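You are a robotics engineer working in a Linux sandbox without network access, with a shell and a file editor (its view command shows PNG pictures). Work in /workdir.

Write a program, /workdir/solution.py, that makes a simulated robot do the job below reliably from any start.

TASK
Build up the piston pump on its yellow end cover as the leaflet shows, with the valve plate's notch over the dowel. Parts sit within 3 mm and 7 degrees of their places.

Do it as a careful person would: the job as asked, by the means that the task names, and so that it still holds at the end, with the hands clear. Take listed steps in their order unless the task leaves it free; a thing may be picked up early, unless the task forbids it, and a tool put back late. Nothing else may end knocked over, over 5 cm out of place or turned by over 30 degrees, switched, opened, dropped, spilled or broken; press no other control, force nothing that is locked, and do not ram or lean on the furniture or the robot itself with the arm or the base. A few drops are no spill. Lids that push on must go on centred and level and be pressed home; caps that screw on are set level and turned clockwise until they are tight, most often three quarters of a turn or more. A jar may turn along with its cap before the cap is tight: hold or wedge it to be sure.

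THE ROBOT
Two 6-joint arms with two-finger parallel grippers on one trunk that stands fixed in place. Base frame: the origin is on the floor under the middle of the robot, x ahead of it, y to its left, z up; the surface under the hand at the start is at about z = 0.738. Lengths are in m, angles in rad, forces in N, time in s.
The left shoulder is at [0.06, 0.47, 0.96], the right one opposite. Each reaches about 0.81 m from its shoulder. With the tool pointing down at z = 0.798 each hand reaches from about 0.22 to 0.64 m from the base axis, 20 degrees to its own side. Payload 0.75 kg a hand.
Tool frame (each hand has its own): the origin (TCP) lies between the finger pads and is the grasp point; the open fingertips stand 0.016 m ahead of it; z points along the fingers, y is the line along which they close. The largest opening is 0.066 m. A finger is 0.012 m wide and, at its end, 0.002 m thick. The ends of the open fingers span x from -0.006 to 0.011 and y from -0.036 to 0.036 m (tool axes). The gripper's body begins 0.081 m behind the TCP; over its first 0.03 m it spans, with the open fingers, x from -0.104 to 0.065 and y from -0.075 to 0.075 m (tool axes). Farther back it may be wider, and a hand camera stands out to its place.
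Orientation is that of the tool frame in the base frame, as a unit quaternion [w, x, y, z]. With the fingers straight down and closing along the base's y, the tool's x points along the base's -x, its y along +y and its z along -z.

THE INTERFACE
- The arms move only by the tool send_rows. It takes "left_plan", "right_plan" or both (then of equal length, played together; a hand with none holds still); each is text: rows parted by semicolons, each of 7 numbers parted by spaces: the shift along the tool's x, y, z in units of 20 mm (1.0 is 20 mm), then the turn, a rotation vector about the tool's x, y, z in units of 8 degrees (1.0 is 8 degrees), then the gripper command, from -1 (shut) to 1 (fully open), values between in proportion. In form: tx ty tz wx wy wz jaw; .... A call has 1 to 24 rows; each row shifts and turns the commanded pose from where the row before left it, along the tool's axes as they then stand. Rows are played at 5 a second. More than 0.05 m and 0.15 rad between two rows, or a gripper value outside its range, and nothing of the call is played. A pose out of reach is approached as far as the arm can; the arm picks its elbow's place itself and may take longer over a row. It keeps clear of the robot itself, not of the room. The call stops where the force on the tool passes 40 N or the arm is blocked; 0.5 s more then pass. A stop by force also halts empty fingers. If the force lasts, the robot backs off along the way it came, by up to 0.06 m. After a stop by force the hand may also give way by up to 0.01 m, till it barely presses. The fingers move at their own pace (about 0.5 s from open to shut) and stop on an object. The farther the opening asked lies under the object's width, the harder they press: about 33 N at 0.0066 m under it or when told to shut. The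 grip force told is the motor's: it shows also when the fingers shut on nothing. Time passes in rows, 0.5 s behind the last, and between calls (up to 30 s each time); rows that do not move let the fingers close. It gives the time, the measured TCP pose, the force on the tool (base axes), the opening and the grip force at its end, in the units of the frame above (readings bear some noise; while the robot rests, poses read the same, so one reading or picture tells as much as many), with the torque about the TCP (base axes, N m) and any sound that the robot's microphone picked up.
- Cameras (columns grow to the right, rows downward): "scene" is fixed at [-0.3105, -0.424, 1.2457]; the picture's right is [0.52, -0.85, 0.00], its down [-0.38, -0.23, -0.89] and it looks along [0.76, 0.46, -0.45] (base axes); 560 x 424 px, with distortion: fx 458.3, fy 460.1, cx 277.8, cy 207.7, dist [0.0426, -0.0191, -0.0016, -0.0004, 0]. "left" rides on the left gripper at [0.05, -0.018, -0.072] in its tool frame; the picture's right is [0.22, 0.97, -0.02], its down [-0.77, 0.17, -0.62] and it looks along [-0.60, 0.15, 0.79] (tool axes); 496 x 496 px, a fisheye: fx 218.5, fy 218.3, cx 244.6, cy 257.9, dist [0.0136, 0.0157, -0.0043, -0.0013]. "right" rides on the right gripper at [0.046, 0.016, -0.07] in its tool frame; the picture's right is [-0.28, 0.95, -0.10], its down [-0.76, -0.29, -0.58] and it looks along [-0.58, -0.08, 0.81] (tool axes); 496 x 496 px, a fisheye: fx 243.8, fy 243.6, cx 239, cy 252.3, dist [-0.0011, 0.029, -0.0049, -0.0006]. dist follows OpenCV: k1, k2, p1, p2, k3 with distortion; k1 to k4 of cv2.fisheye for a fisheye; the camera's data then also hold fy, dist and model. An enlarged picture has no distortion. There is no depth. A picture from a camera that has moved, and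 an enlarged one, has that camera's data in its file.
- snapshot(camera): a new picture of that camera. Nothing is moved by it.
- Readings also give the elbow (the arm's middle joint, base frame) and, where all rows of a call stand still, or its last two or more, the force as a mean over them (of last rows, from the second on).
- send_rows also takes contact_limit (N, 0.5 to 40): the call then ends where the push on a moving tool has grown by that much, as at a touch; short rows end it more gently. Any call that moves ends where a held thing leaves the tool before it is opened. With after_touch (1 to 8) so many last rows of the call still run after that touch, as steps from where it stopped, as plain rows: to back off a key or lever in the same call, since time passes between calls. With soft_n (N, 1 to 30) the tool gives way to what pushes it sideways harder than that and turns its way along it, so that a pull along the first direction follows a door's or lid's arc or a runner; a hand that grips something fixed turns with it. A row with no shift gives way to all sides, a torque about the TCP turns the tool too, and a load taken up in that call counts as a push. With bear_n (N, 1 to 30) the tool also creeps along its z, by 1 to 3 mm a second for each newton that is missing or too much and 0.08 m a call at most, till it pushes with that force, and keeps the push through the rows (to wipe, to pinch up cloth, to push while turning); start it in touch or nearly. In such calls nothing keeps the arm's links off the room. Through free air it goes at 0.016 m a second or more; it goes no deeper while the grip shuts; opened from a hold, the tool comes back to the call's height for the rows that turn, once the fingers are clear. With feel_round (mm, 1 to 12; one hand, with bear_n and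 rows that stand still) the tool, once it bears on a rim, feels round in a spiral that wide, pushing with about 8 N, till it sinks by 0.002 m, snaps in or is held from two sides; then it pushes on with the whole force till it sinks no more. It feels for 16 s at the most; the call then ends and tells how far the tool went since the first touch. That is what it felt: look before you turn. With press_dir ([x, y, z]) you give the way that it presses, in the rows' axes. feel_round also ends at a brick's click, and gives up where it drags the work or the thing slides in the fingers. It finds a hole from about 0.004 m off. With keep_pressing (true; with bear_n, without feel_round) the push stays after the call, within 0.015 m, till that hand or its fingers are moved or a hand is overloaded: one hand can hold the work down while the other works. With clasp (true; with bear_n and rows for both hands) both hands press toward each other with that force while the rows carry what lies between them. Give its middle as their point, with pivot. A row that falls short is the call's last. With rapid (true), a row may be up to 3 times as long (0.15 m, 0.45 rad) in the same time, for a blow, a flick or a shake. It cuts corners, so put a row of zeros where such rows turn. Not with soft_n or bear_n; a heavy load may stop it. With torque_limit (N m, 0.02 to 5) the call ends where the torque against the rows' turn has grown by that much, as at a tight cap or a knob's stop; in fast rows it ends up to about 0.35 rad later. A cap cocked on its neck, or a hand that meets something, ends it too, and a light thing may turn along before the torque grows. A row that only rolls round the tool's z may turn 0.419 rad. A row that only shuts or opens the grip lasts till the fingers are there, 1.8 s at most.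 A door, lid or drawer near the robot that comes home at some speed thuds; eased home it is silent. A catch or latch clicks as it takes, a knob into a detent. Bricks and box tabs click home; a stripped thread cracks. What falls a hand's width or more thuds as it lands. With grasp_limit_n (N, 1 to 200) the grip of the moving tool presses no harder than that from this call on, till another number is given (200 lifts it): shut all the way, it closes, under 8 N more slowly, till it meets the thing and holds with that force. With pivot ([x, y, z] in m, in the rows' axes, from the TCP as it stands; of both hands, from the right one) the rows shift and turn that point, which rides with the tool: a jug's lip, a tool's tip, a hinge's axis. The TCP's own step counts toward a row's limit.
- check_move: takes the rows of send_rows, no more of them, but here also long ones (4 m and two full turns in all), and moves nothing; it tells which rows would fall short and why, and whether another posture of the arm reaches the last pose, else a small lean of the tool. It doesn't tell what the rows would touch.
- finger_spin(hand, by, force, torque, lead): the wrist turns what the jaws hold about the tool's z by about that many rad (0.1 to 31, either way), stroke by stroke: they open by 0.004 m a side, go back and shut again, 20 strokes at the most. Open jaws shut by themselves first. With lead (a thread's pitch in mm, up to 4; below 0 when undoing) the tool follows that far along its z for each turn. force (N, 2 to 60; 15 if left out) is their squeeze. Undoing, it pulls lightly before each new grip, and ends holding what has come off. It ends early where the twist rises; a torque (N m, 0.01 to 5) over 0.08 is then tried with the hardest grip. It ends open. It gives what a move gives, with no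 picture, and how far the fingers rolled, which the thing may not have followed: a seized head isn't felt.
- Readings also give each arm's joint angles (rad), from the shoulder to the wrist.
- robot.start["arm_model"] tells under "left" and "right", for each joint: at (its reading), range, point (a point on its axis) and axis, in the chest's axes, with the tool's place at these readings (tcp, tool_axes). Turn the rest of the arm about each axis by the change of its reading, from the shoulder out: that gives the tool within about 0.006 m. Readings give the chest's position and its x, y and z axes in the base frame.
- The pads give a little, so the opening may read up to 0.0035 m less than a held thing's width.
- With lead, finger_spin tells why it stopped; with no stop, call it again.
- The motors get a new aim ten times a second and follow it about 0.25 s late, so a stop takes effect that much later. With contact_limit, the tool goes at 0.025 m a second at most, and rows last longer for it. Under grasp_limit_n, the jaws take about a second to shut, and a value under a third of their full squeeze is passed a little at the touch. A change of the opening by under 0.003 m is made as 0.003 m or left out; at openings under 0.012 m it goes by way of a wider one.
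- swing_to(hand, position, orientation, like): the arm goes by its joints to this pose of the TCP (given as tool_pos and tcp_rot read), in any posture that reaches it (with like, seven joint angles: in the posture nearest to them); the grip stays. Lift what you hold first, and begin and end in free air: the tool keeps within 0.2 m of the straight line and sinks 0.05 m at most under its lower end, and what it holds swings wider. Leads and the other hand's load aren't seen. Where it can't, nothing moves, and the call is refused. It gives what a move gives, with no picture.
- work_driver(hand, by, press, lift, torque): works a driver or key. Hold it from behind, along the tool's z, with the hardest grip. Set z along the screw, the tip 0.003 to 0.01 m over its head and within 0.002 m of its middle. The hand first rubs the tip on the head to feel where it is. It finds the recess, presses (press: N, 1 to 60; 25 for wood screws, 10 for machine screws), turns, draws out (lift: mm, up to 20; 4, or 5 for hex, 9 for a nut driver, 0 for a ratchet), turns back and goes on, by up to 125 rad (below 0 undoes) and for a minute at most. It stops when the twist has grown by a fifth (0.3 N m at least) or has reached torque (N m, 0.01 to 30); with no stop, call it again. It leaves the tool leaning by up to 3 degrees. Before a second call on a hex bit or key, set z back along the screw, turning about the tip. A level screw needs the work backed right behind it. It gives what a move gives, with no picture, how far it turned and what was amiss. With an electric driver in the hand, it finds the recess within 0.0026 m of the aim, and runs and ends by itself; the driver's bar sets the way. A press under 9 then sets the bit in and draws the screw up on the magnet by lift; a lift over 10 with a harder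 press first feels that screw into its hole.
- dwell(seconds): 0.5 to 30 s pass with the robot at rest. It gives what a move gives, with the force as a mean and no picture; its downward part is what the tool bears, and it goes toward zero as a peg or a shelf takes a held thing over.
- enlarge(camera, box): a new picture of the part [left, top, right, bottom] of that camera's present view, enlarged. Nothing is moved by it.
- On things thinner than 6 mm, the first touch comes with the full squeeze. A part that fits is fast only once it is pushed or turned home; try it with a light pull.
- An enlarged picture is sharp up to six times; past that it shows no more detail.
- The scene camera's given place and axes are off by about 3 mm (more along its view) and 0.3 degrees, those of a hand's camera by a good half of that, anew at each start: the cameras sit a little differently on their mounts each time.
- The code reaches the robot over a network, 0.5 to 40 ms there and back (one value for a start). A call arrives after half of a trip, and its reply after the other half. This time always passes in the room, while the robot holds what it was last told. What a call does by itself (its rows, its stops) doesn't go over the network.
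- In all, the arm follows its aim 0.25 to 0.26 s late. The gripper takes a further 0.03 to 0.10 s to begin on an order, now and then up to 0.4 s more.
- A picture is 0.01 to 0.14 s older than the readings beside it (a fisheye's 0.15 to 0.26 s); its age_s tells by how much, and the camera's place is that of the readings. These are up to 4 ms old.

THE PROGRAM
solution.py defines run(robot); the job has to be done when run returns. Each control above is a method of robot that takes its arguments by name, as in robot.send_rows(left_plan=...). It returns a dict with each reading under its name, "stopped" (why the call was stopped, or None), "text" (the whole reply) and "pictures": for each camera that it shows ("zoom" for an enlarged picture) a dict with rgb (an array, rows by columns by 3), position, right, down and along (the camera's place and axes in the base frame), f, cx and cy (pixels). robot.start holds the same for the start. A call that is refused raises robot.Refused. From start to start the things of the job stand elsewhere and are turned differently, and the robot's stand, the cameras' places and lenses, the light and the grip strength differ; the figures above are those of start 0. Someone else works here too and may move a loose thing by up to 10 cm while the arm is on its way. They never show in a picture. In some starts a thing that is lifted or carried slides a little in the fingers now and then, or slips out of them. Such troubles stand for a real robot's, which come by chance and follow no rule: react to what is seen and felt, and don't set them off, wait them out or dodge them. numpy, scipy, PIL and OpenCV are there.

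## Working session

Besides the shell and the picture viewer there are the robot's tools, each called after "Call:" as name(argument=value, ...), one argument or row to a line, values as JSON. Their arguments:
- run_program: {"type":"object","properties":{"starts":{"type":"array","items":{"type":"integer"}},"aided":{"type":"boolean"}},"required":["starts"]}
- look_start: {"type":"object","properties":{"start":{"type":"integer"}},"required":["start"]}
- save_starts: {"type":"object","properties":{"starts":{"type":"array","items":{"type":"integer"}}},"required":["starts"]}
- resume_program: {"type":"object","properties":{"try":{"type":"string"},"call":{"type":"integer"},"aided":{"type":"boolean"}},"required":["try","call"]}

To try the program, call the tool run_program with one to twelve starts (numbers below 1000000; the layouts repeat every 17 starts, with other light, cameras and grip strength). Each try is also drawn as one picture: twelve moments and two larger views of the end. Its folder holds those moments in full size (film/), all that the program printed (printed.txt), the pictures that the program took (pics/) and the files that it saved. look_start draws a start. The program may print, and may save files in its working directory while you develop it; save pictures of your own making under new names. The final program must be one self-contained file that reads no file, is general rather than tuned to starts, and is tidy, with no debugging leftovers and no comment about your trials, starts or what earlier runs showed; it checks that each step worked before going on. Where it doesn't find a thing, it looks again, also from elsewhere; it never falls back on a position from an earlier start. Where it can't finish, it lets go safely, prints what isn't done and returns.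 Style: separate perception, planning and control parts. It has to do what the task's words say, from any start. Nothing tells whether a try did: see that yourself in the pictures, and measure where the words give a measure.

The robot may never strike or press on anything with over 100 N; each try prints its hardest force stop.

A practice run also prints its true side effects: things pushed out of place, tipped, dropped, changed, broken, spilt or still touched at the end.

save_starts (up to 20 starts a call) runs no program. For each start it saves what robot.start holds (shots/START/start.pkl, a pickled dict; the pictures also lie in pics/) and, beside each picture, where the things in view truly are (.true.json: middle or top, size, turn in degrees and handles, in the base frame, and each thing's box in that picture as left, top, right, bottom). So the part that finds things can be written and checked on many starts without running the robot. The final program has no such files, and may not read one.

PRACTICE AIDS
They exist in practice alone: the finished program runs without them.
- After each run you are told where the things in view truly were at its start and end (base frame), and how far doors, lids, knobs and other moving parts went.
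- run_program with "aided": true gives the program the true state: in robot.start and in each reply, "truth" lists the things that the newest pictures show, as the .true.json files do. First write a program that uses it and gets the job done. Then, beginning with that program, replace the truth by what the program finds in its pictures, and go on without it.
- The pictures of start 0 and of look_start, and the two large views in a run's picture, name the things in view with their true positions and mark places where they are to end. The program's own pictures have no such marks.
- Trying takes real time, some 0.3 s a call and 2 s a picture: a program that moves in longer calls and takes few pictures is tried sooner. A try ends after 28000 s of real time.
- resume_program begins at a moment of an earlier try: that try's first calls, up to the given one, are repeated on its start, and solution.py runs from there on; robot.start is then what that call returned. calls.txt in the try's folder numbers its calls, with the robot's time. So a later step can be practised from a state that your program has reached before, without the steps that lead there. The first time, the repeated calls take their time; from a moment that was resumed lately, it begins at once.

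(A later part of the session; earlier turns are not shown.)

```bash
cd /workdir && wc -l src/* dev/* && ls runs | tail -30 && cat tools/build.sh
```

```text
  226 src/10_geometry.py
  103 src/20_parts.py
  297 src/30_views.py
  115 src/35_calibration.py
   66 src/38_chart.py
  154 src/40_bench.py
  211 src/50_planning.py
   60 src/55_pump.py
  281 src/60_control.py
   43 src/65_mover.py
  237 src/70_job.py
    8 src/90_run.py
   29 dev/aided.py
   71 dev/hooks.py
    8 dev/resume.py
   13 dev/x1.py
 1922 total
004_start13
004_start4
005_start0
005_start4
006_start4
007_start13
008_start10
009_start10
009_start3
010_start10
010_start3
011_start10
011_start3
012_start0
012_start10
012_start3
012_start8
013_start1
013_start2
013_start3
013_start5
014_start1
015_start1
016_start2
017_start2
018_start1
018_start10
018_start2
018_start3
018_start5
#!/bin/bash
# [CK=runs/X/ck_N.pkl] build.sh [dev files...]  -> solution.py
cd /workdir; cat src/[0-9]*.py > solution.py
if [ -n "$CK" ]; then python3 -c "
import base64,zlib,re
print('\n\nCK=%r;CKCALL=%s'%(base64.b64encode(zlib.compress(open('$CK','rb').read())),re.findall(r'ck_(\d+)','$CK')[0]))" >> solution.py; fi
for f in "$@"; do cat dev/$f.py >> solution.py; done; python3 -c "import ast;ast.parse(open('solution.py').read())" && wc -l solution.py
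```

```bash
cd /workdir && cat src/00* 2>/dev/null; cat src/10_geometry.py src/20_parts.py src/55_pump.py
```

```text
"""Build up the rotating group of an axial piston pump on its end cover.

The parts go on in the leaflet's order: valve plate, drive shaft, cylinder barrel, spring, ball
guide, retainer plate, seven pistons, thrust plate.

Geometry     rigid motions, the arms' kinematics and the shapes of the hand and the parts.
Perception   finds parts by fitting their edges in the hand cameras' pictures, and learns from
             the same fits how far the hands truly lie from their readings.
Planning     chooses hands, grips and paths that are within reach and clear of everything.
Control      drives the soft arms along those paths and closes the loop on their readings.
Job          looks, picks, fits and checks, one part after the other.
"""
import itertools
from dataclasses import dataclass

import cv2
import numpy as np

# ------------------------------------------------------------------------------------------------
# Geometry
# ------------------------------------------------------------------------------------------------

MM = 1e-3
DEG = np.pi / 180
TURN = 2 * np.pi
UP = np.array([0.0, 0.0, 1.0])
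SIDE = {"left": -1, "right": 1}
OTHER = {"left": "right", "right": "left"}
norm = np.linalg.norm


def rot_x(angle):
    c, s = np.cos(angle), np.sin(angle)
    return np.array([[1, 0, 0], [0, c, -s], [0, s, c]])


def rot_y(angle):
    c, s = np.cos(angle), np.sin(angle)
    return np.array([[c, 0, s], [0, 1, 0], [-s, 0, c]])


def rot_z(angle):
    c, s = np.cos(angle), np.sin(angle)
    return np.array([[c, -s, 0], [s, c, 0], [0, 0, 1]])


def wrap(angle, period=TURN):
    return (angle + period / 2) % period - period / 2


def skew(v):
    return np.array([[0, -v[2], v[1]], [v[2], 0, -v[0]], [-v[1], v[0], 0]])


def make_pose(rotation, position=(0, 0, 0)):
    pose = np.eye(4)
    pose[:3, :3] = rotation
    pose[:3, 3] = position
    return pose


def upright(position, yaw=0.0):
    return make_pose(rot_z(yaw), position)


def shifted(pose, shift):
    return make_pose(pose[:3, :3], pose[:3, 3] + shift)


def inverse(pose):
    return make_pose(pose[:3, :3].T, -pose[:3, 3] @ pose[:3, :3])


def apply(pose, points):
    return np.asarray(points) @ pose[:3, :3].T + pose[:3, 3]


def to_pose(motion):
    """The pose given by a shift and a rotation vector."""
    return make_pose(cv2.Rodrigues(np.array(motion[3:], float))[0], motion[:3])


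def to_motion(pose):
    """The shift and the rotation vector of a pose."""
    r = pose[:3, :3]
    axis = np.array([r[2, 1] - r[1, 2], r[0, 2] - r[2, 0], r[1, 0] - r[0, 1]]) / 2
    sine = norm(axis) + 1e-15
    return np.concatenate([pose[:3, 3], axis * np.arctan2(sine, (np.trace(r) - 1) / 2) / sine])


def adjoint(pose):
    """Carries small motions from the pose's own axes into the outer frame."""
    matrix = np.zeros((6, 6))
    matrix[:3, :3] = matrix[3:, 3:] = pose[:3, :3]
    matrix[:3, 3:] = skew(pose[:3, 3]) @ pose[:3, :3]
    return matrix


def yaw_of(pose):
    return np.arctan2(pose[1, 0] - pose[0, 1], pose[0, 0] + pose[1, 1])


def tilt_of(pose):
    return np.arctan2(norm(pose[:2, 2]), pose[2, 2])


def level_distance(a, b):
    return norm(a[:2, 3] - b[:2, 3])


def direction(heading):
    return np.array([np.cos(heading), np.sin(heading), 0.0])


def tool_rotation(heading, lean):
    """Fingers down, leaning toward the heading, with the hand's camera on top."""
    return rot_z(heading) @ rot_y(-lean) @ np.diag([1.0, -1.0, -1.0])


def heading_of(tool):
    return np.arctan2(tool[0, 1], -tool[1, 1])


class Chain:
    """Nominal kinematics of one arm."""

    UPPER_ARM = np.hypot(0.3, 0.05955)
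    ELBOW_BEND = np.arctan2(0.05955, 0.3)
    FOREARM = 0.3
    HAND = 0.19974
    ELBOW_MASS, WRIST_MASS, HAND_MASS = 0.85, 0.55, 0.6
    LOWER = np.array([-3.05, -1.8, 0.25, -3.05, -1.83, -3.05])
    UPPER = np.array([3.05, 1.22, 3.1, 3.05, 2.19, 3.05])

    def __init__(self, hand):
        self.side = SIDE[hand]
        self.shoulder = np.array([0.06, -self.side * 0.47, 0.96])

    def _links(self, q):
        base = rot_z(self.side * q[0])
        elbow = self.shoulder + base @ rot_y(q[1] + self.ELBOW_BEND)[:, 2] * self.UPPER_ARM
        forearm = base @ rot_y(q[1] + q[2] - np.pi / 2) @ rot_x(self.side * q[3])
        wrist = elbow + forearm[:, 0] * self.FOREARM
        hand = forearm @ rot_y(q[4] + np.pi / 2) @ rot_z(self.side * q[5])
        return base, elbow, forearm, wrist, make_pose(hand, wrist + hand[:, 2] * self.HAND)

    def _axes(self, base, forearm, tool):
        return np.array([self.side * UP, base[:, 1], base[:, 1],
                         self.side * forearm[:, 0], forearm[:, 1], self.side * tool[:3, 2]])

    def forward(self, q):
        return self._links(q)[-1]

    def screws(self, q):
        """Each joint's motion per radian, as columns in the base frame."""
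        base, elbow, forearm, wrist, tool = self._links(q)
        axes = self._axes(base, forearm, tool)
        points = np.array([self.shoulder, self.shoulder, elbow, wrist, wrist, wrist])
        return np.vstack([np.cross(points, axes).T, axes.T])

    def weight_torques(self, q, load):
        """Joint torques from the weight of the arm and of its load (kg)."""
        base, elbow, forearm, wrist, tool = self._links(q)
        mass = self.WRIST_MASS + self.HAND_MASS + load
        at_wrist = (self.HAND_MASS * (apply(tool, [-0.025, 0, -0.09]) - wrist)
                    + load * (tool[:3, 3] - wrist))
        at_elbow = at_wrist + mass * (wrist - elbow)
        at_shoulder = at_elbow + (mass + self.ELBOW_MASS) * (elbow - self.shoulder)
        moments = np.array([at_shoulder, at_shoulder, at_elbow, at_wrist, at_wrist, at_wrist])
        axes = self._axes(base, forearm, tool)
        return 9.81 * (axes[:, 1] * moments[:, 0] - axes[:, 0] * moments[:, 1])

    def wrist(self, tool):
        """The wrist's bearing, distance and height, seen from the shoulder."""
        x, y, z = tool[:3, 3] - tool[:3, 2] * self.HAND - self.shoulder
        return np.array([np.arctan2(y, x), np.hypot(x, y), z])

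    def bearing(self, position):
        return np.arctan2(position[1] - self.shoulder[1], position[0] - self.shoulder[0])

    def solve(self, tool):
        """Joint angles for a tool pose; out of reach, the arm is stretched toward it."""
        bearing, distance, height = self.wrist(tool)
        a, b = self.UPPER_ARM, self.FOREARM
        span = min(max(np.hypot(distance, height), 0.05), a + b - 1e-6)
        shoulder = np.arctan2(distance, height) - np.arccos((a * a + span**2 - b * b) / (2 * a * span))
        elbow = np.arccos((span**2 - a * a - b * b) / (2 * a * b))
        m = (rot_z(bearing) @ rot_y(shoulder + elbow - np.pi / 2)).T @ tool[:3, :3]
        return np.array([self.side * bearing, shoulder - self.ELBOW_BEND, elbow + self.ELBOW_BEND,
                         self.side * np.arctan2(m[1, 2], -m[2, 2]),
                         np.arctan2(np.hypot(m[1, 2], m[2, 2]), m[0, 2]),
                         self.side * np.arctan2(m[0, 1], -m[0, 0])])


CHAINS = {hand: Chain(hand) for hand in SIDE}

FULL_OPENING = 0.066
FINGER_END = 0.016


def finger_section(back, opening, side):
    """Corners, in the tool frame, of a finger's cross-section that far back from its end."""
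    low, high = -0.8 * MM - 0.38 * back, 9.2 * MM + 0.22 * back
    inner, outer = opening / 2 + 0.08 * back, opening / 2 + 1.6 * MM + 0.38 * back
    return np.array([[x, side * y, FINGER_END - back]
                     for x, y in ((low, inner), (high, inner), (high, outer), (low, outer))])


@dataclass
class Solid:
    """A prism hanging down from its pose: a rectangle of the half sizes, grown by the radius."""

    pose: np.ndarray
    height: float
    radius: float = 0.0
    half: tuple = (0.0, 0.0)

    def distances(self, points):
        local = (points - self.pose[:3, 3]) @ self.pose[:3, :3]
        x, y = abs(local[:, 0]) - self.half[0], abs(local[:, 1]) - self.half[1]
        aside = corner_distance(x, y) - self.radius
        return corner_distance(aside, abs(local[:, 2] + self.height / 2) - self.height / 2)


def corner_distance(a, b):
    return np.hypot(np.maximum(a, 0), np.maximum(b, 0)) + np.minimum(np.maximum(a, b), 0)


def arc(radius, z=0.0, centre=(0.0, 0.0), start=0.0, end=TURN, polarity=0, wall=0.0, bevel=0.0):
    """Edge samples on a level arc given in mm: position, tangent, polarity, wall and bevel.

    The polarity is 1 where the inside is known to be the brighter side, -1 for the outside.
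    A wall of that depth under the arc faces outward, or inward if negative; where the camera
    sees it, the outline runs along its foot. A bevel, signed likewise, shows either of its edges.
    """
    count = int(np.clip(5 * radius, 30, 90) * (end - start) / TURN)
    angle = start + (np.arange(count) + 0.5) * (end - start) / count
    c, s, one = np.cos(angle), np.sin(angle), np.ones(count)
    return np.column_stack([(centre[0] + radius * c) * MM, (centre[1] + radius * s) * MM,
                            z * MM * one, -s, c, 0 * one, np.outer(one, [polarity, wall * MM, bevel * MM])])


def cylinder_points(radius, height, rings=2):
    rim = arc(radius / MM)[::2, :3]
    return np.vstack([rim - depth * UP for depth in np.linspace(0, height, rings)])


def line(start, end, count=6):
    """Edge samples on a straight line given in mm."""
    start, along = np.array(start) * MM, np.subtract(end, start) * MM
    return np.array([[*(start + along * (i + 0.5) / count), *(along / norm(along)), 0, 0, 0]
                     for i in range(count)])


BORES = [19.5 * MM * direction(TURN / 4 + i * TURN / 7) for i in range(7)]
DOWEL = np.array([0.0, -25.0, 3.0]) * MM


def bore_edges(radius):
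    return np.vstack([arc(radius, centre=bore / MM, bevel=5.87 - radius) for bore in BORES])


@dataclass(eq=False)
class Kind:
    """A kind of part. Its frame lies in the middle of its top face, with z up."""

    name: str
    radius: float
    height: float
    curves: list              # groups of edge samples, all of which show on the real thing
    berth: float = 0.0        # how far a pedestal raises it over the board, or the rack lets it sink
    hole: float = 0.0
    mass: float = 0.0
    symmetry: int = 0         # number of equal turns; 0 for a plain round part
    tint: int = 0             # 1 if it is more red than blue, -1 if more blue than red
    grip_depth: float = 0.0   # how far under the top the fingers end
    seated: float = 0.0       # height of its top over the cover's face in the finished pump

    def __post_init__(self):
        self.edges = np.vstack(self.curves)
        self.relief = (abs(self.edges[:, 7]) - self.edges[:, 2]).max()
        self.groups = np.repeat(np.arange(len(self.curves)), [len(c) for c in self.curves])

    def edges_from(self, eye):
        """The edge samples as they show from a point in the part's frame."""
        edges = self.edges.copy()
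        outward = np.cross(edges[:, 3:6], UP)
        facing = ((eye - edges[:, :3]) * outward).sum(1) * edges[:, 7] > 0
        edges[facing, 2] -= abs(edges[facing, 7])
        return edges


ON_PEDESTAL, IN_RACK = 9 * MM, -26 * MM

COVER = Kind("end cover", 70 * MM, 32 * MM,
             [arc(40.9), np.vstack([arc(4.15, centre=c, polarity=-1)
                                    for c in itertools.product((-44, 44), repeat=2)])],
             hole=30 * MM, symmetry=4, tint=1)
VALVE = Kind("valve plate", 29 * MM, 8 * MM,
             [arc(28.5, start=-80 * DEG, end=260 * DEG, bevel=0.4), arc(13.3, bevel=-1.1),
              np.vstack([arc(r, start=a - 48 * DEG, end=a + 48 * DEG)
                         for r in (16.1, 23) for a in (0, np.pi)]),
              np.vstack([line((-3, -28, 0), (-3, -23.5, 0)), line((3, -28, 0), (3, -23.5, 0)),
                         line((-2.5, -23, 0), (2.5, -23, 0))])],
             ON_PEDESTAL, hole=12 * MM, mass=0.1, symmetry=1, grip_depth=6.5 * MM, seated=8 * MM)
SHAFT = Kind("drive shaft", 7.5 * MM, 130 * MM, [arc(5.5), arc(7.5, z=-2)],
             IN_RACK, mass=0.17, grip_depth=20 * MM, seated=108 * MM)
BARREL = Kind("cylinder barrel", 29 * MM, 44 * MM,
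              [arc(28.45, bevel=0.45), arc(8.9, bevel=-1.05), bore_edges(6.6)],
              hole=8 * MM, mass=0.5, symmetry=7, grip_depth=20 * MM, seated=52 * MM)
SPRING = Kind("spring", 11 * MM, 12 * MM, [arc(10.9, z=-1.3, wall=9.4), arc(8.4, z=-1.3, wall=-9.4)],
              hole=8 * MM, mass=0.01, tint=-1, grip_depth=9 * MM, seated=64 * MM)
GUIDE = Kind("ball guide", 12 * MM, 16 * MM, [arc(7.95), arc(8.97), arc(11.95, z=-8, wall=8)],
             hole=8 * MM, mass=0.02, tint=1, grip_depth=13.5 * MM, seated=80 * MM)
RETAINER = Kind("retainer plate", 29 * MM, 5 * MM,
                [arc(28.5, bevel=0.4), arc(10.3, bevel=-0.45), bore_edges(6.25)],
                ON_PEDESTAL, hole=10 * MM, mass=0.05, symmetry=7, grip_depth=7 * MM, seated=79.2 * MM)
PISTON = Kind("piston", 7.5 * MM, 55 * MM,
              [arc(7.05, bevel=0.4), arc(5.2, polarity=-1), arc(4.37, polarity=1)],
              IN_RACK, mass=0.04, tint=1, grip_depth=7 * MM, seated=84.2 * MM)
THRUST = Kind("thrust plate", 29 * MM, 10 * MM, [arc(28.45, bevel=0.45), arc(9.5, bevel=-1.5)],
              ON_PEDESTAL, hole=8 * MM, mass=0.18, grip_depth=9.5 * MM, seated=94.2 * MM)

ORDER = [VALVE, SHAFT, BARREL, SPRING, GUIDE, RETAINER, *[PISTON] * 7, THRUST]
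MOST_DISTINCT_FIRST = [VALVE, RETAINER, BARREL, THRUST, PISTON, SPRING, GUIDE, SHAFT]

BOARD_SIZE = (0.19, 0.27, 0.009)
RACK_SIZE = (0.096, 0.176, 0.03)
LEAFLET_STAND, LEAFLET_HEIGHT, LEAFLET_SLOPE = (0.193, 0.42), 0.297, 63 * DEG


class Pump:
    """Where the parts belong, given those that are fitted so far."""

    def __init__(self, bench):
        self.bench = bench

    def part(self, kind):
        return self.bench.all(kind, fitted=True)[0]

    def next_kind(self):
        count = sum(thing.fitted for thing in self.bench.things if thing.kind is not COVER)
        return ORDER[count] if count < len(ORDER) else None

    def guides(self, kind):
        """The fitted parts that a part has to be lined up with."""
        kinds = {VALVE: [], SHAFT: [], RETAINER: [SHAFT, BARREL], PISTON: [RETAINER]}.get(kind, [SHAFT])
        return [self.part(other) for other in (COVER, *kinds)]

    def seat(self, kind):
        """The pose in which the next part of that kind belongs."""
        cover = self.part(COVER)
        position = cover.top if kind in (VALVE, SHAFT) else self.part(SHAFT).top
        if kind is PISTON:
            # Going round in a star keeps the retainer in balance on its ball guide.
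            position = apply(self.part(RETAINER).pose, BORES[3 * len(self.bench.all(PISTON, True)) % 7])
        yaw = yaw_of(self.part(BARREL).pose if kind is RETAINER else cover.pose)
        return upright([*position[:2], cover.top[2] + kind.seated], yaw)

    @staticmethod
    def keying(kind):
        """In how many turned positions a part fits; 0 if in any."""
        return 0 if kind is BARREL else kind.symmetry

    @staticmethod
    def leeway(kind):
        """How well a part has to be lined up before it is lowered."""
        return {VALVE: 1.0, PISTON: 0.6}.get(kind, 1.3) * MM

    @staticmethod
    def entry(kind):
        """How far over its seat a part is when it first meets what guides it."""
        guide = {VALVE: 6 * MM, SHAFT: 3.5 * MM, PISTON: RETAINER.seated}.get(kind, SHAFT.seated)
        return guide + kind.height - kind.seated

    @staticmethod
    def hover(kind):
        """How far over its seat a part has to be to move freely over the pump."""
        tallest = VALVE.seated if kind in (VALVE, SHAFT) else SHAFT.seated
        return tallest + 0.014 + kind.height - kind.seated

    def release(self, kind):
        """How far over its seat a part is let go; a piston slides home by its own weight."""
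        return self.entry(kind) - 5 * MM if kind is PISTON else 0.0

    def station(self, kind):
        top = self.seat(kind)[:3, 3] + self.release(kind) * UP
        return Station(top, kind.grip_depth, min(2 * kind.radius + 8 * MM, FULL_OPENING),
                       self.hover(kind) - self.release(kind), near(self.bench.solids(), top))
```

```bash
cd /workdir && cat src/60_control.py src/65_mover.py
```

```text
# ------------------------------------------------------------------------------------------------
# Control
# ------------------------------------------------------------------------------------------------

class Failed(Exception):
    """A step did not work."""


class Stopped(Failed):
    """The robot ended a move early."""


class Lost(Failed):
    """A part is not where it was last seen."""

    def __init__(self, thing, place):
        super().__init__(f"the {thing.kind.name} is no longer where it was")
        self.thing, self.place = thing, place


def read_tool(reply, hand):
    w, *axis = np.array(reply[hand + "_tcp_rot"]) / norm(reply[hand + "_tcp_rot"])
    cross = skew(axis)
    return make_pose(np.eye(3) + 2 * w * cross + 2 * cross @ cross, reply[hand + "_tool_pos"])


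class Slack:
    """Learns how far each joint's aim has to lead it.

    The lead is a slow drift, a sag under weight, friction against the way it goes, and an
    offset that comes anew whenever the robot is asked for another orientation.
    """

    FRICTION = np.array([4.5, 13, 7, 1.5, 1.5, 1.5]) * 1e-3
    OFFSET = np.array([2, 3, 4.5, 5, 5, 5]) * 1e-3
    NOISE = np.array([0.9, 2, 1.6, 1.5, 1.5, 1.5]) * 1e-3

    def __init__(self):
        self.terms = np.outer(self.FRICTION, [0, 0, 1, 0])
        self.covariance = np.array([np.diag([0.01, 0.004, 0.3 * f, 0])**2 for f in self.FRICTION])

    def lead(self, torques, ways):
        return self.terms[:, 0] + self.terms[:, 1] * torques + self.terms[:, 2] * ways + self.terms[:, 3]

    def doubt(self):
        self.covariance[:, 0, 0] += 0.008**2

    def renew_offset(self):
        self.terms[:, 3] = self.covariance[:, 3] = self.covariance[:, :, 3] = 0
        self.covariance[:, 3, 3] = self.OFFSET**2

    def learn(self, leads, torques, ways, travel):
        for joint, (terms, covariance) in enumerate(zip(self.terms, self.covariance)):
            covariance[0, 0] += 0.004**2 * travel
            covariance[3, 3] += (0.5 * self.NOISE[joint])**2
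            features = np.array([1, torques[joint], ways[joint], 1])
            surprise = leads[joint] - terms @ features
            if ways[joint]:
                gain = covariance @ features / (features @ covariance @ features + self.NOISE[joint]**2)
                terms += gain * surprise
                covariance -= np.outer(gain, features @ covariance)
                terms[2] = max(terms[2], 0.2 * self.FRICTION[joint])
            else:
                terms[3] += surprise - np.clip(surprise, -terms[2], terms[2])


class Arm:
    """Moves one arm to true poses, works its gripper and takes its pictures."""

    ROW_SHIFT, ROW_TURN = 0.04, 0.13
    LEAST_MOVE = 0.0007
    IDLE_COST = np.array([150, 400, 200])
    PRECISION = spread_of(0.25 * MM, 1.0 * MM, 0.7 * DEG, 1.0 * DEG)

    def __init__(self, robot, hand, calibration):
        self.robot, self.hand, self.calibration = robot, hand, calibration
        self.chain = CHAINS[hand]
        self.slack = Slack()
        self.jaw = 1.0
        self.held = None    # the thing in the fingers
        self.hold = None    # its pose in the tool frame
        self.lens = Lens(robot.start["pictures"][hand])
        self._read(robot.start)
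        self.aim = self.joints

    @property
    def load(self):
        return self.held.kind.mass if self.held else 0.0

    @property
    def stance(self):
        return Stance(self.hand, self.joints, self.load)

    @property
    def tool(self):
        return self.calibration.tool(self.stance)

    @property
    def camera(self):
        return self.calibration.camera(self.stance)

    @property
    def grips(self):
        """Whether the fingers stand as far apart as the held part is wide."""
        return -5.5 * MM < self.opening - 2 * self.held.kind.radius < 1.5 * MM

    def _read(self, reply):
        """Takes the joint angles that agree best with all of the rounded readings."""
        joints = np.delete(np.array(reply[self.hand + "_joint angles"], float), 2)
        back = inverse(self.chain.forward(joints))
        weights = np.array([10, 10, 10, 1, 1, 1])
        rows = np.vstack([adjoint(back) @ self.chain.screws(joints) * weights[:, None], np.eye(6)])
        wanted = np.append(to_motion(back @ read_tool(reply, self.hand)) * weights, np.zeros(6))
        self.joints = joints + np.linalg.lstsq(rows, wanted, rcond=None)[0]
        self.opening = reply[self.hand + "_width"]

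    def _rows(self, start, end, jaw):
        motion = to_motion(inverse(self.chain.forward(start)) @ self.chain.forward(end))
        if norm(motion[:3]) > 0.049 or norm(motion[3:]) > 0.148:
            middle = (start + end) / 2
            return self._rows(start, middle, jaw) + self._rows(middle, end, jaw)
        return [" ".join(f"{v:.6f}" for v in (*motion[:3] / 0.02, *motion[3:] / (8 * DEG), jaw))]

    def _send(self, aims, jaws=None):
        """Plays one row for each set of joint aims."""
        rows = []
        for aim, jaw in zip(aims, [self.jaw] * len(aims) if jaws is None else jaws):
            aim = np.clip(aim, Chain.LOWER, Chain.UPPER)
            rows += self._rows(self.aim, aim, jaw)
            self.aim, self.jaw = aim, jaw
        for first in range(0, len(rows), 24):
            reply = self.robot.send_rows(**{self.hand + "_plan": "; ".join(rows[first:first + 24])})
            self._read(reply)
            if reply["stopped"] or "out of reach" in reply["text"]:
                self.aim = self.joints
                self.slack.doubt()
                raise Stopped(reply["stopped"] or "the arm cannot go there")

    def _lead(self, joints, ways):
        return self.slack.lead(self.chain.weight_torques(joints, self.load), ways)

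    def _drive(self, aims, ways, free=True):
        """Plays the aims and, in free air, learns from where the joints end."""
        before = self.joints
        self._send(aims)
        if free:
            self.slack.learn(self.aim - self.joints, self.chain.weight_torques(self.joints, self.load),
                             ways * (abs(self.joints - before) > self.LEAST_MOVE), norm(self.joints - before))

    def _joints_for(self, tool):
        return self.calibration.joints(self.hand, tool, self.load)

    def follow(self, poses, speed=1.0):
        """Moves through the poses, starting and ending gently."""
        steps = [to_motion(inverse(a) @ b) for a, b in zip(poses, poses[1:])]
        rows = np.cumsum([0] + [max(norm(s[:3]) / self.ROW_SHIFT, norm(s[3:]) / self.ROW_TURN)
                                for s in steps]) / speed
        count = int(rows[-1]) + 3
        pace = np.minimum(np.minimum(np.arange(count), np.arange(count)[::-1]) + 1, 3)
        marks = np.append(0, np.cumsum(pace)) * rows[-1] / pace.sum()
        knots = np.array([self._joints_for(tool) for tool in poses])
        path = np.column_stack([np.interp(marks, rows, column) for column in knots.T])
        change = np.diff(path, axis=0)
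        ways = np.sign(change) * (abs(change) > self.LEAST_MOVE)
        self.slack.renew_offset()
        self._drive([joints + self._lead(joints, way) for joints, way in zip(path[1:], ways)], ways[-1])

    def _best_shift(self, goal, point):
        """The shift of the aim that brings the point (in the tool frame) nearest to the goal.

        While one of the first three joints is held by friction, the wrist alone answers a shift,
        and tips the tool. Returns the shift, the way each joint goes, and the turn left over.
        """
        tool = self.tool
        wrist = apply(tool, -Chain.HAND * UP)
        screws = adjoint(upright(-wrist)) @ self.chain.screws(self._joints_for(tool))
        axes, carry = screws[3:, :3], screws[:3, :3]
        sliding = np.vstack([carry, np.zeros((3, 3))]) / self.PRECISION[:, None]
        stuck = np.vstack([skew(apply(tool, point) - wrist) @ axes, -axes]) / self.PRECISION[:, None]
        wanted = np.append(-self.miss(goal, point), to_motion(goal @ inverse(tool))[3:]) / self.PRECISION
        low, high = ((self.joints + self._lead(self.joints, way) - self.aim)[:3] for way in (-1, 1))
        options = []
        for ways in map(np.array, itertools.product((-1, 0, 1), repeat=3)):
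            change = np.where(ways > 0, high, low) * abs(ways)
            effect = np.vstack([np.where(ways, sliding, stuck), np.diag(np.where(ways, 1, self.IDLE_COST))])
            change += np.linalg.lstsq(effect, np.append(wanted - stuck @ change, np.zeros(3)), rcond=None)[0]
            idle = np.clip(change, low, high)
            left = wanted - sliding @ (change - idle) - stuck @ idle
            doubt = 0.2 * (sliding - stuck) * idle**2 / (high - low)
            moves = np.append(change - idle, -np.linalg.solve(screws[3:, 3:], axes @ change))
            options.append((left @ left + (doubt**2).sum(), carry @ change, np.sign(moves),
                            norm((left * self.PRECISION)[3:])))
        return min(options, key=lambda option: option[0])[1:]

    def step(self, goal, point, free=True, turn=1.3 * DEG):
        """One short move toward a pose; the aim is only turned if more than that turn would be left."""
        if norm(self.miss(goal, point)[:2]) > 0.025:
            raise Stopped("the arm does not follow")
        shift, ways, left = self._best_shift(goal, point)
        count = int(norm(self.miss(goal, point)) / (4 * MM if free else 2 * MM)) + 1
        shares = np.append(np.arange(1, count + 1) / count, 1)
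        if left < turn:
            aims = [self.chain.solve(shifted(self.chain.forward(self.aim), share * shift)) for share in shares]
        else:
            change = self._joints_for(goal) - self.joints
            ways = np.sign(change)
            self.slack.renew_offset()
            aims = [self.joints + share * change + self._lead(self.joints, ways) for share in shares]
        self._drive(aims, ways, free)

    def miss(self, goal, point):
        return apply(self.tool, point) - apply(goal, point)

    def approach(self, goal, point, tolerance):
        """Comes down onto a pose in free air, and again from higher while the point ends too far aside."""
        for rise in np.array([0, 14, 14, 14, 14, 14]) * MM:
            if rise:
                self.step(shifted(goal, rise * UP), point)
            for height in np.array([36, 24, 14, 9, 5.5, 3, 1, 0]) * MM:
                if self.miss(goal, point)[2] > height + 0.7 * MM:
                    self.step(shifted(goal, height * UP), point)
                *aside, above = self.miss(goal, point)
                if above < 1.7 * MM and norm(aside) < tolerance:
                    return
                if above > height + 0.011:
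                    raise Stopped("something is in the way")
            tolerance *= 1.1

    def lower(self, goal, point, stride):
        """Goes down until the point is at the goal or something bears it; returns the height left."""
        stalls = 0
        while (left := self.miss(goal, point)[2]) > 0.8 * MM and stalls < 3:
            drop = min(stride, 0.6 * left + 1.2 * MM, left + 0.3 * MM) + stalls * 2.5 * MM
            self.step(shifted(goal, (left - drop) * UP), point, free=False)
            stalls = stalls + 1 if left - self.miss(goal, point)[2] < 0.6 * MM else 0
        return left

    def lift(self, height, point, gentle=0.0):
        """Goes straight up, in short corrected steps over the first, gentle part of the way."""
        start = self.tool
        for rise in np.linspace(0, gentle, int(gentle / 0.011) + 2)[1:] if gentle else []:
            self.step(shifted(start, rise * UP), point, free=False)
        if height > gentle + 2 * MM:
            self.follow(straight(self.tool, shifted(start, height * UP)), 0.4)

    def settle(self):
        """Waits until the arm has stopped creeping."""
        for _ in range(4):
            before = self.tool
            self._send([self.aim])
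            if norm(self.tool[:3, 3] - before[:3, 3]) < 0.35 * MM:
                return

    def set_opening(self, opening, rows=1):
        """Opens or closes the fingers over that many rows and waits for them."""
        jaw = float(np.clip(2 * opening / FULL_OPENING - 1, -1, 1))
        if abs(jaw - self.jaw) > 0.01:
            now = np.clip(2 * self.opening / FULL_OPENING - 1, -1, 1)
            jaws = [*np.linspace(now, jaw, rows + 1)[1:], jaw]
            self._send([self.aim] * len(jaws), jaws)

    def _view(self, picture, plane):
        tool = camera_pose(picture) @ inverse(self.calibration.nominal_mounts[self.hand])
        stance = Stance(self.hand, self.chain.solve(tool), self.load)
        return View(picture, stance, self.calibration.mount(self.hand), self.opening,
                    inverse(self.calibration.camera(stance)) @ plane)

    def snapshot(self):
        picture = self.robot.snapshot(camera=self.hand)["pictures"][self.hand]
        return self._view(picture, upright(self.calibration.table * UP))

    def zoom(self, pose, radius, depth):
        """An enlarged view of a disc and that depth under it; None if it is out of the picture."""
        local = inverse(self.camera) @ pose
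        if local[2, 3] < np.cos(Lens.FIELD) * norm(local[:3, 3]):
            return None
        box = self.lens.box_round(apply(local, cylinder_points(radius, depth)))
        picture = self.robot.enlarge(camera=self.hand, box=box)["pictures"]["zoom"]
        return self._view(picture, pose @ upright(-depth * UP))


class Mover:
    """Takes one arm at a time to places over the bench, while the other waits at its own side."""

    def __init__(self, robot, bench, planner):
        self.bench, self.planner = bench, planner
        self.arms = {hand: Arm(robot, hand, bench.calibration) for hand in SIDE}
        self.parked = set()

    def _go(self, arm, goal, speed=1.0):
        points = hand_points(arm.opening)
        if arm.held:
            kind = arm.held.kind
            points = np.vstack([points, apply(arm.hold, cylinder_points(kind.radius, kind.height, 3))])
        for leg in self.planner.route(arm.hand, arm.tool, goal, points, self.bench.solids(arm.held)):
            arm.follow(leg, speed)

    def _viewpoint(self, arm, place, height, spin, lean):
        eye = np.array([*place[:2], self.bench.calibration.table + height])
        tool = self.planner.viewpoint(arm.hand, eye, self.bench.solids(), -spin * SIDE[arm.hand], lean)
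        if tool is None:
            raise Failed("there is no place to look from")
        return tool

    def park(self, arm):
        if arm.hand not in self.parked:
            self._go(arm, self._viewpoint(arm, [0.40, -0.42 * SIDE[arm.hand]], 0.33, 0.35, 30 * DEG))
            self.parked.add(arm.hand)

    def travel(self, arm, goal, speed=1.0):
        self.park(self.arms[OTHER[arm.hand]])
        self.parked.discard(arm.hand)
        self._go(arm, goal, speed)

    def look_from(self, arm, place, height, spin=0.35, lean=25 * DEG):
        """Brings the empty hand's camera over a place, that high over the table."""
        self.travel(arm, self._viewpoint(arm, place, height, spin, lean))
        arm.set_opening(FULL_OPENING)
        arm.settle()

    def nearest_arm(self, place):
        return self.arms["left" if place[1] > 0 else "right"]
```

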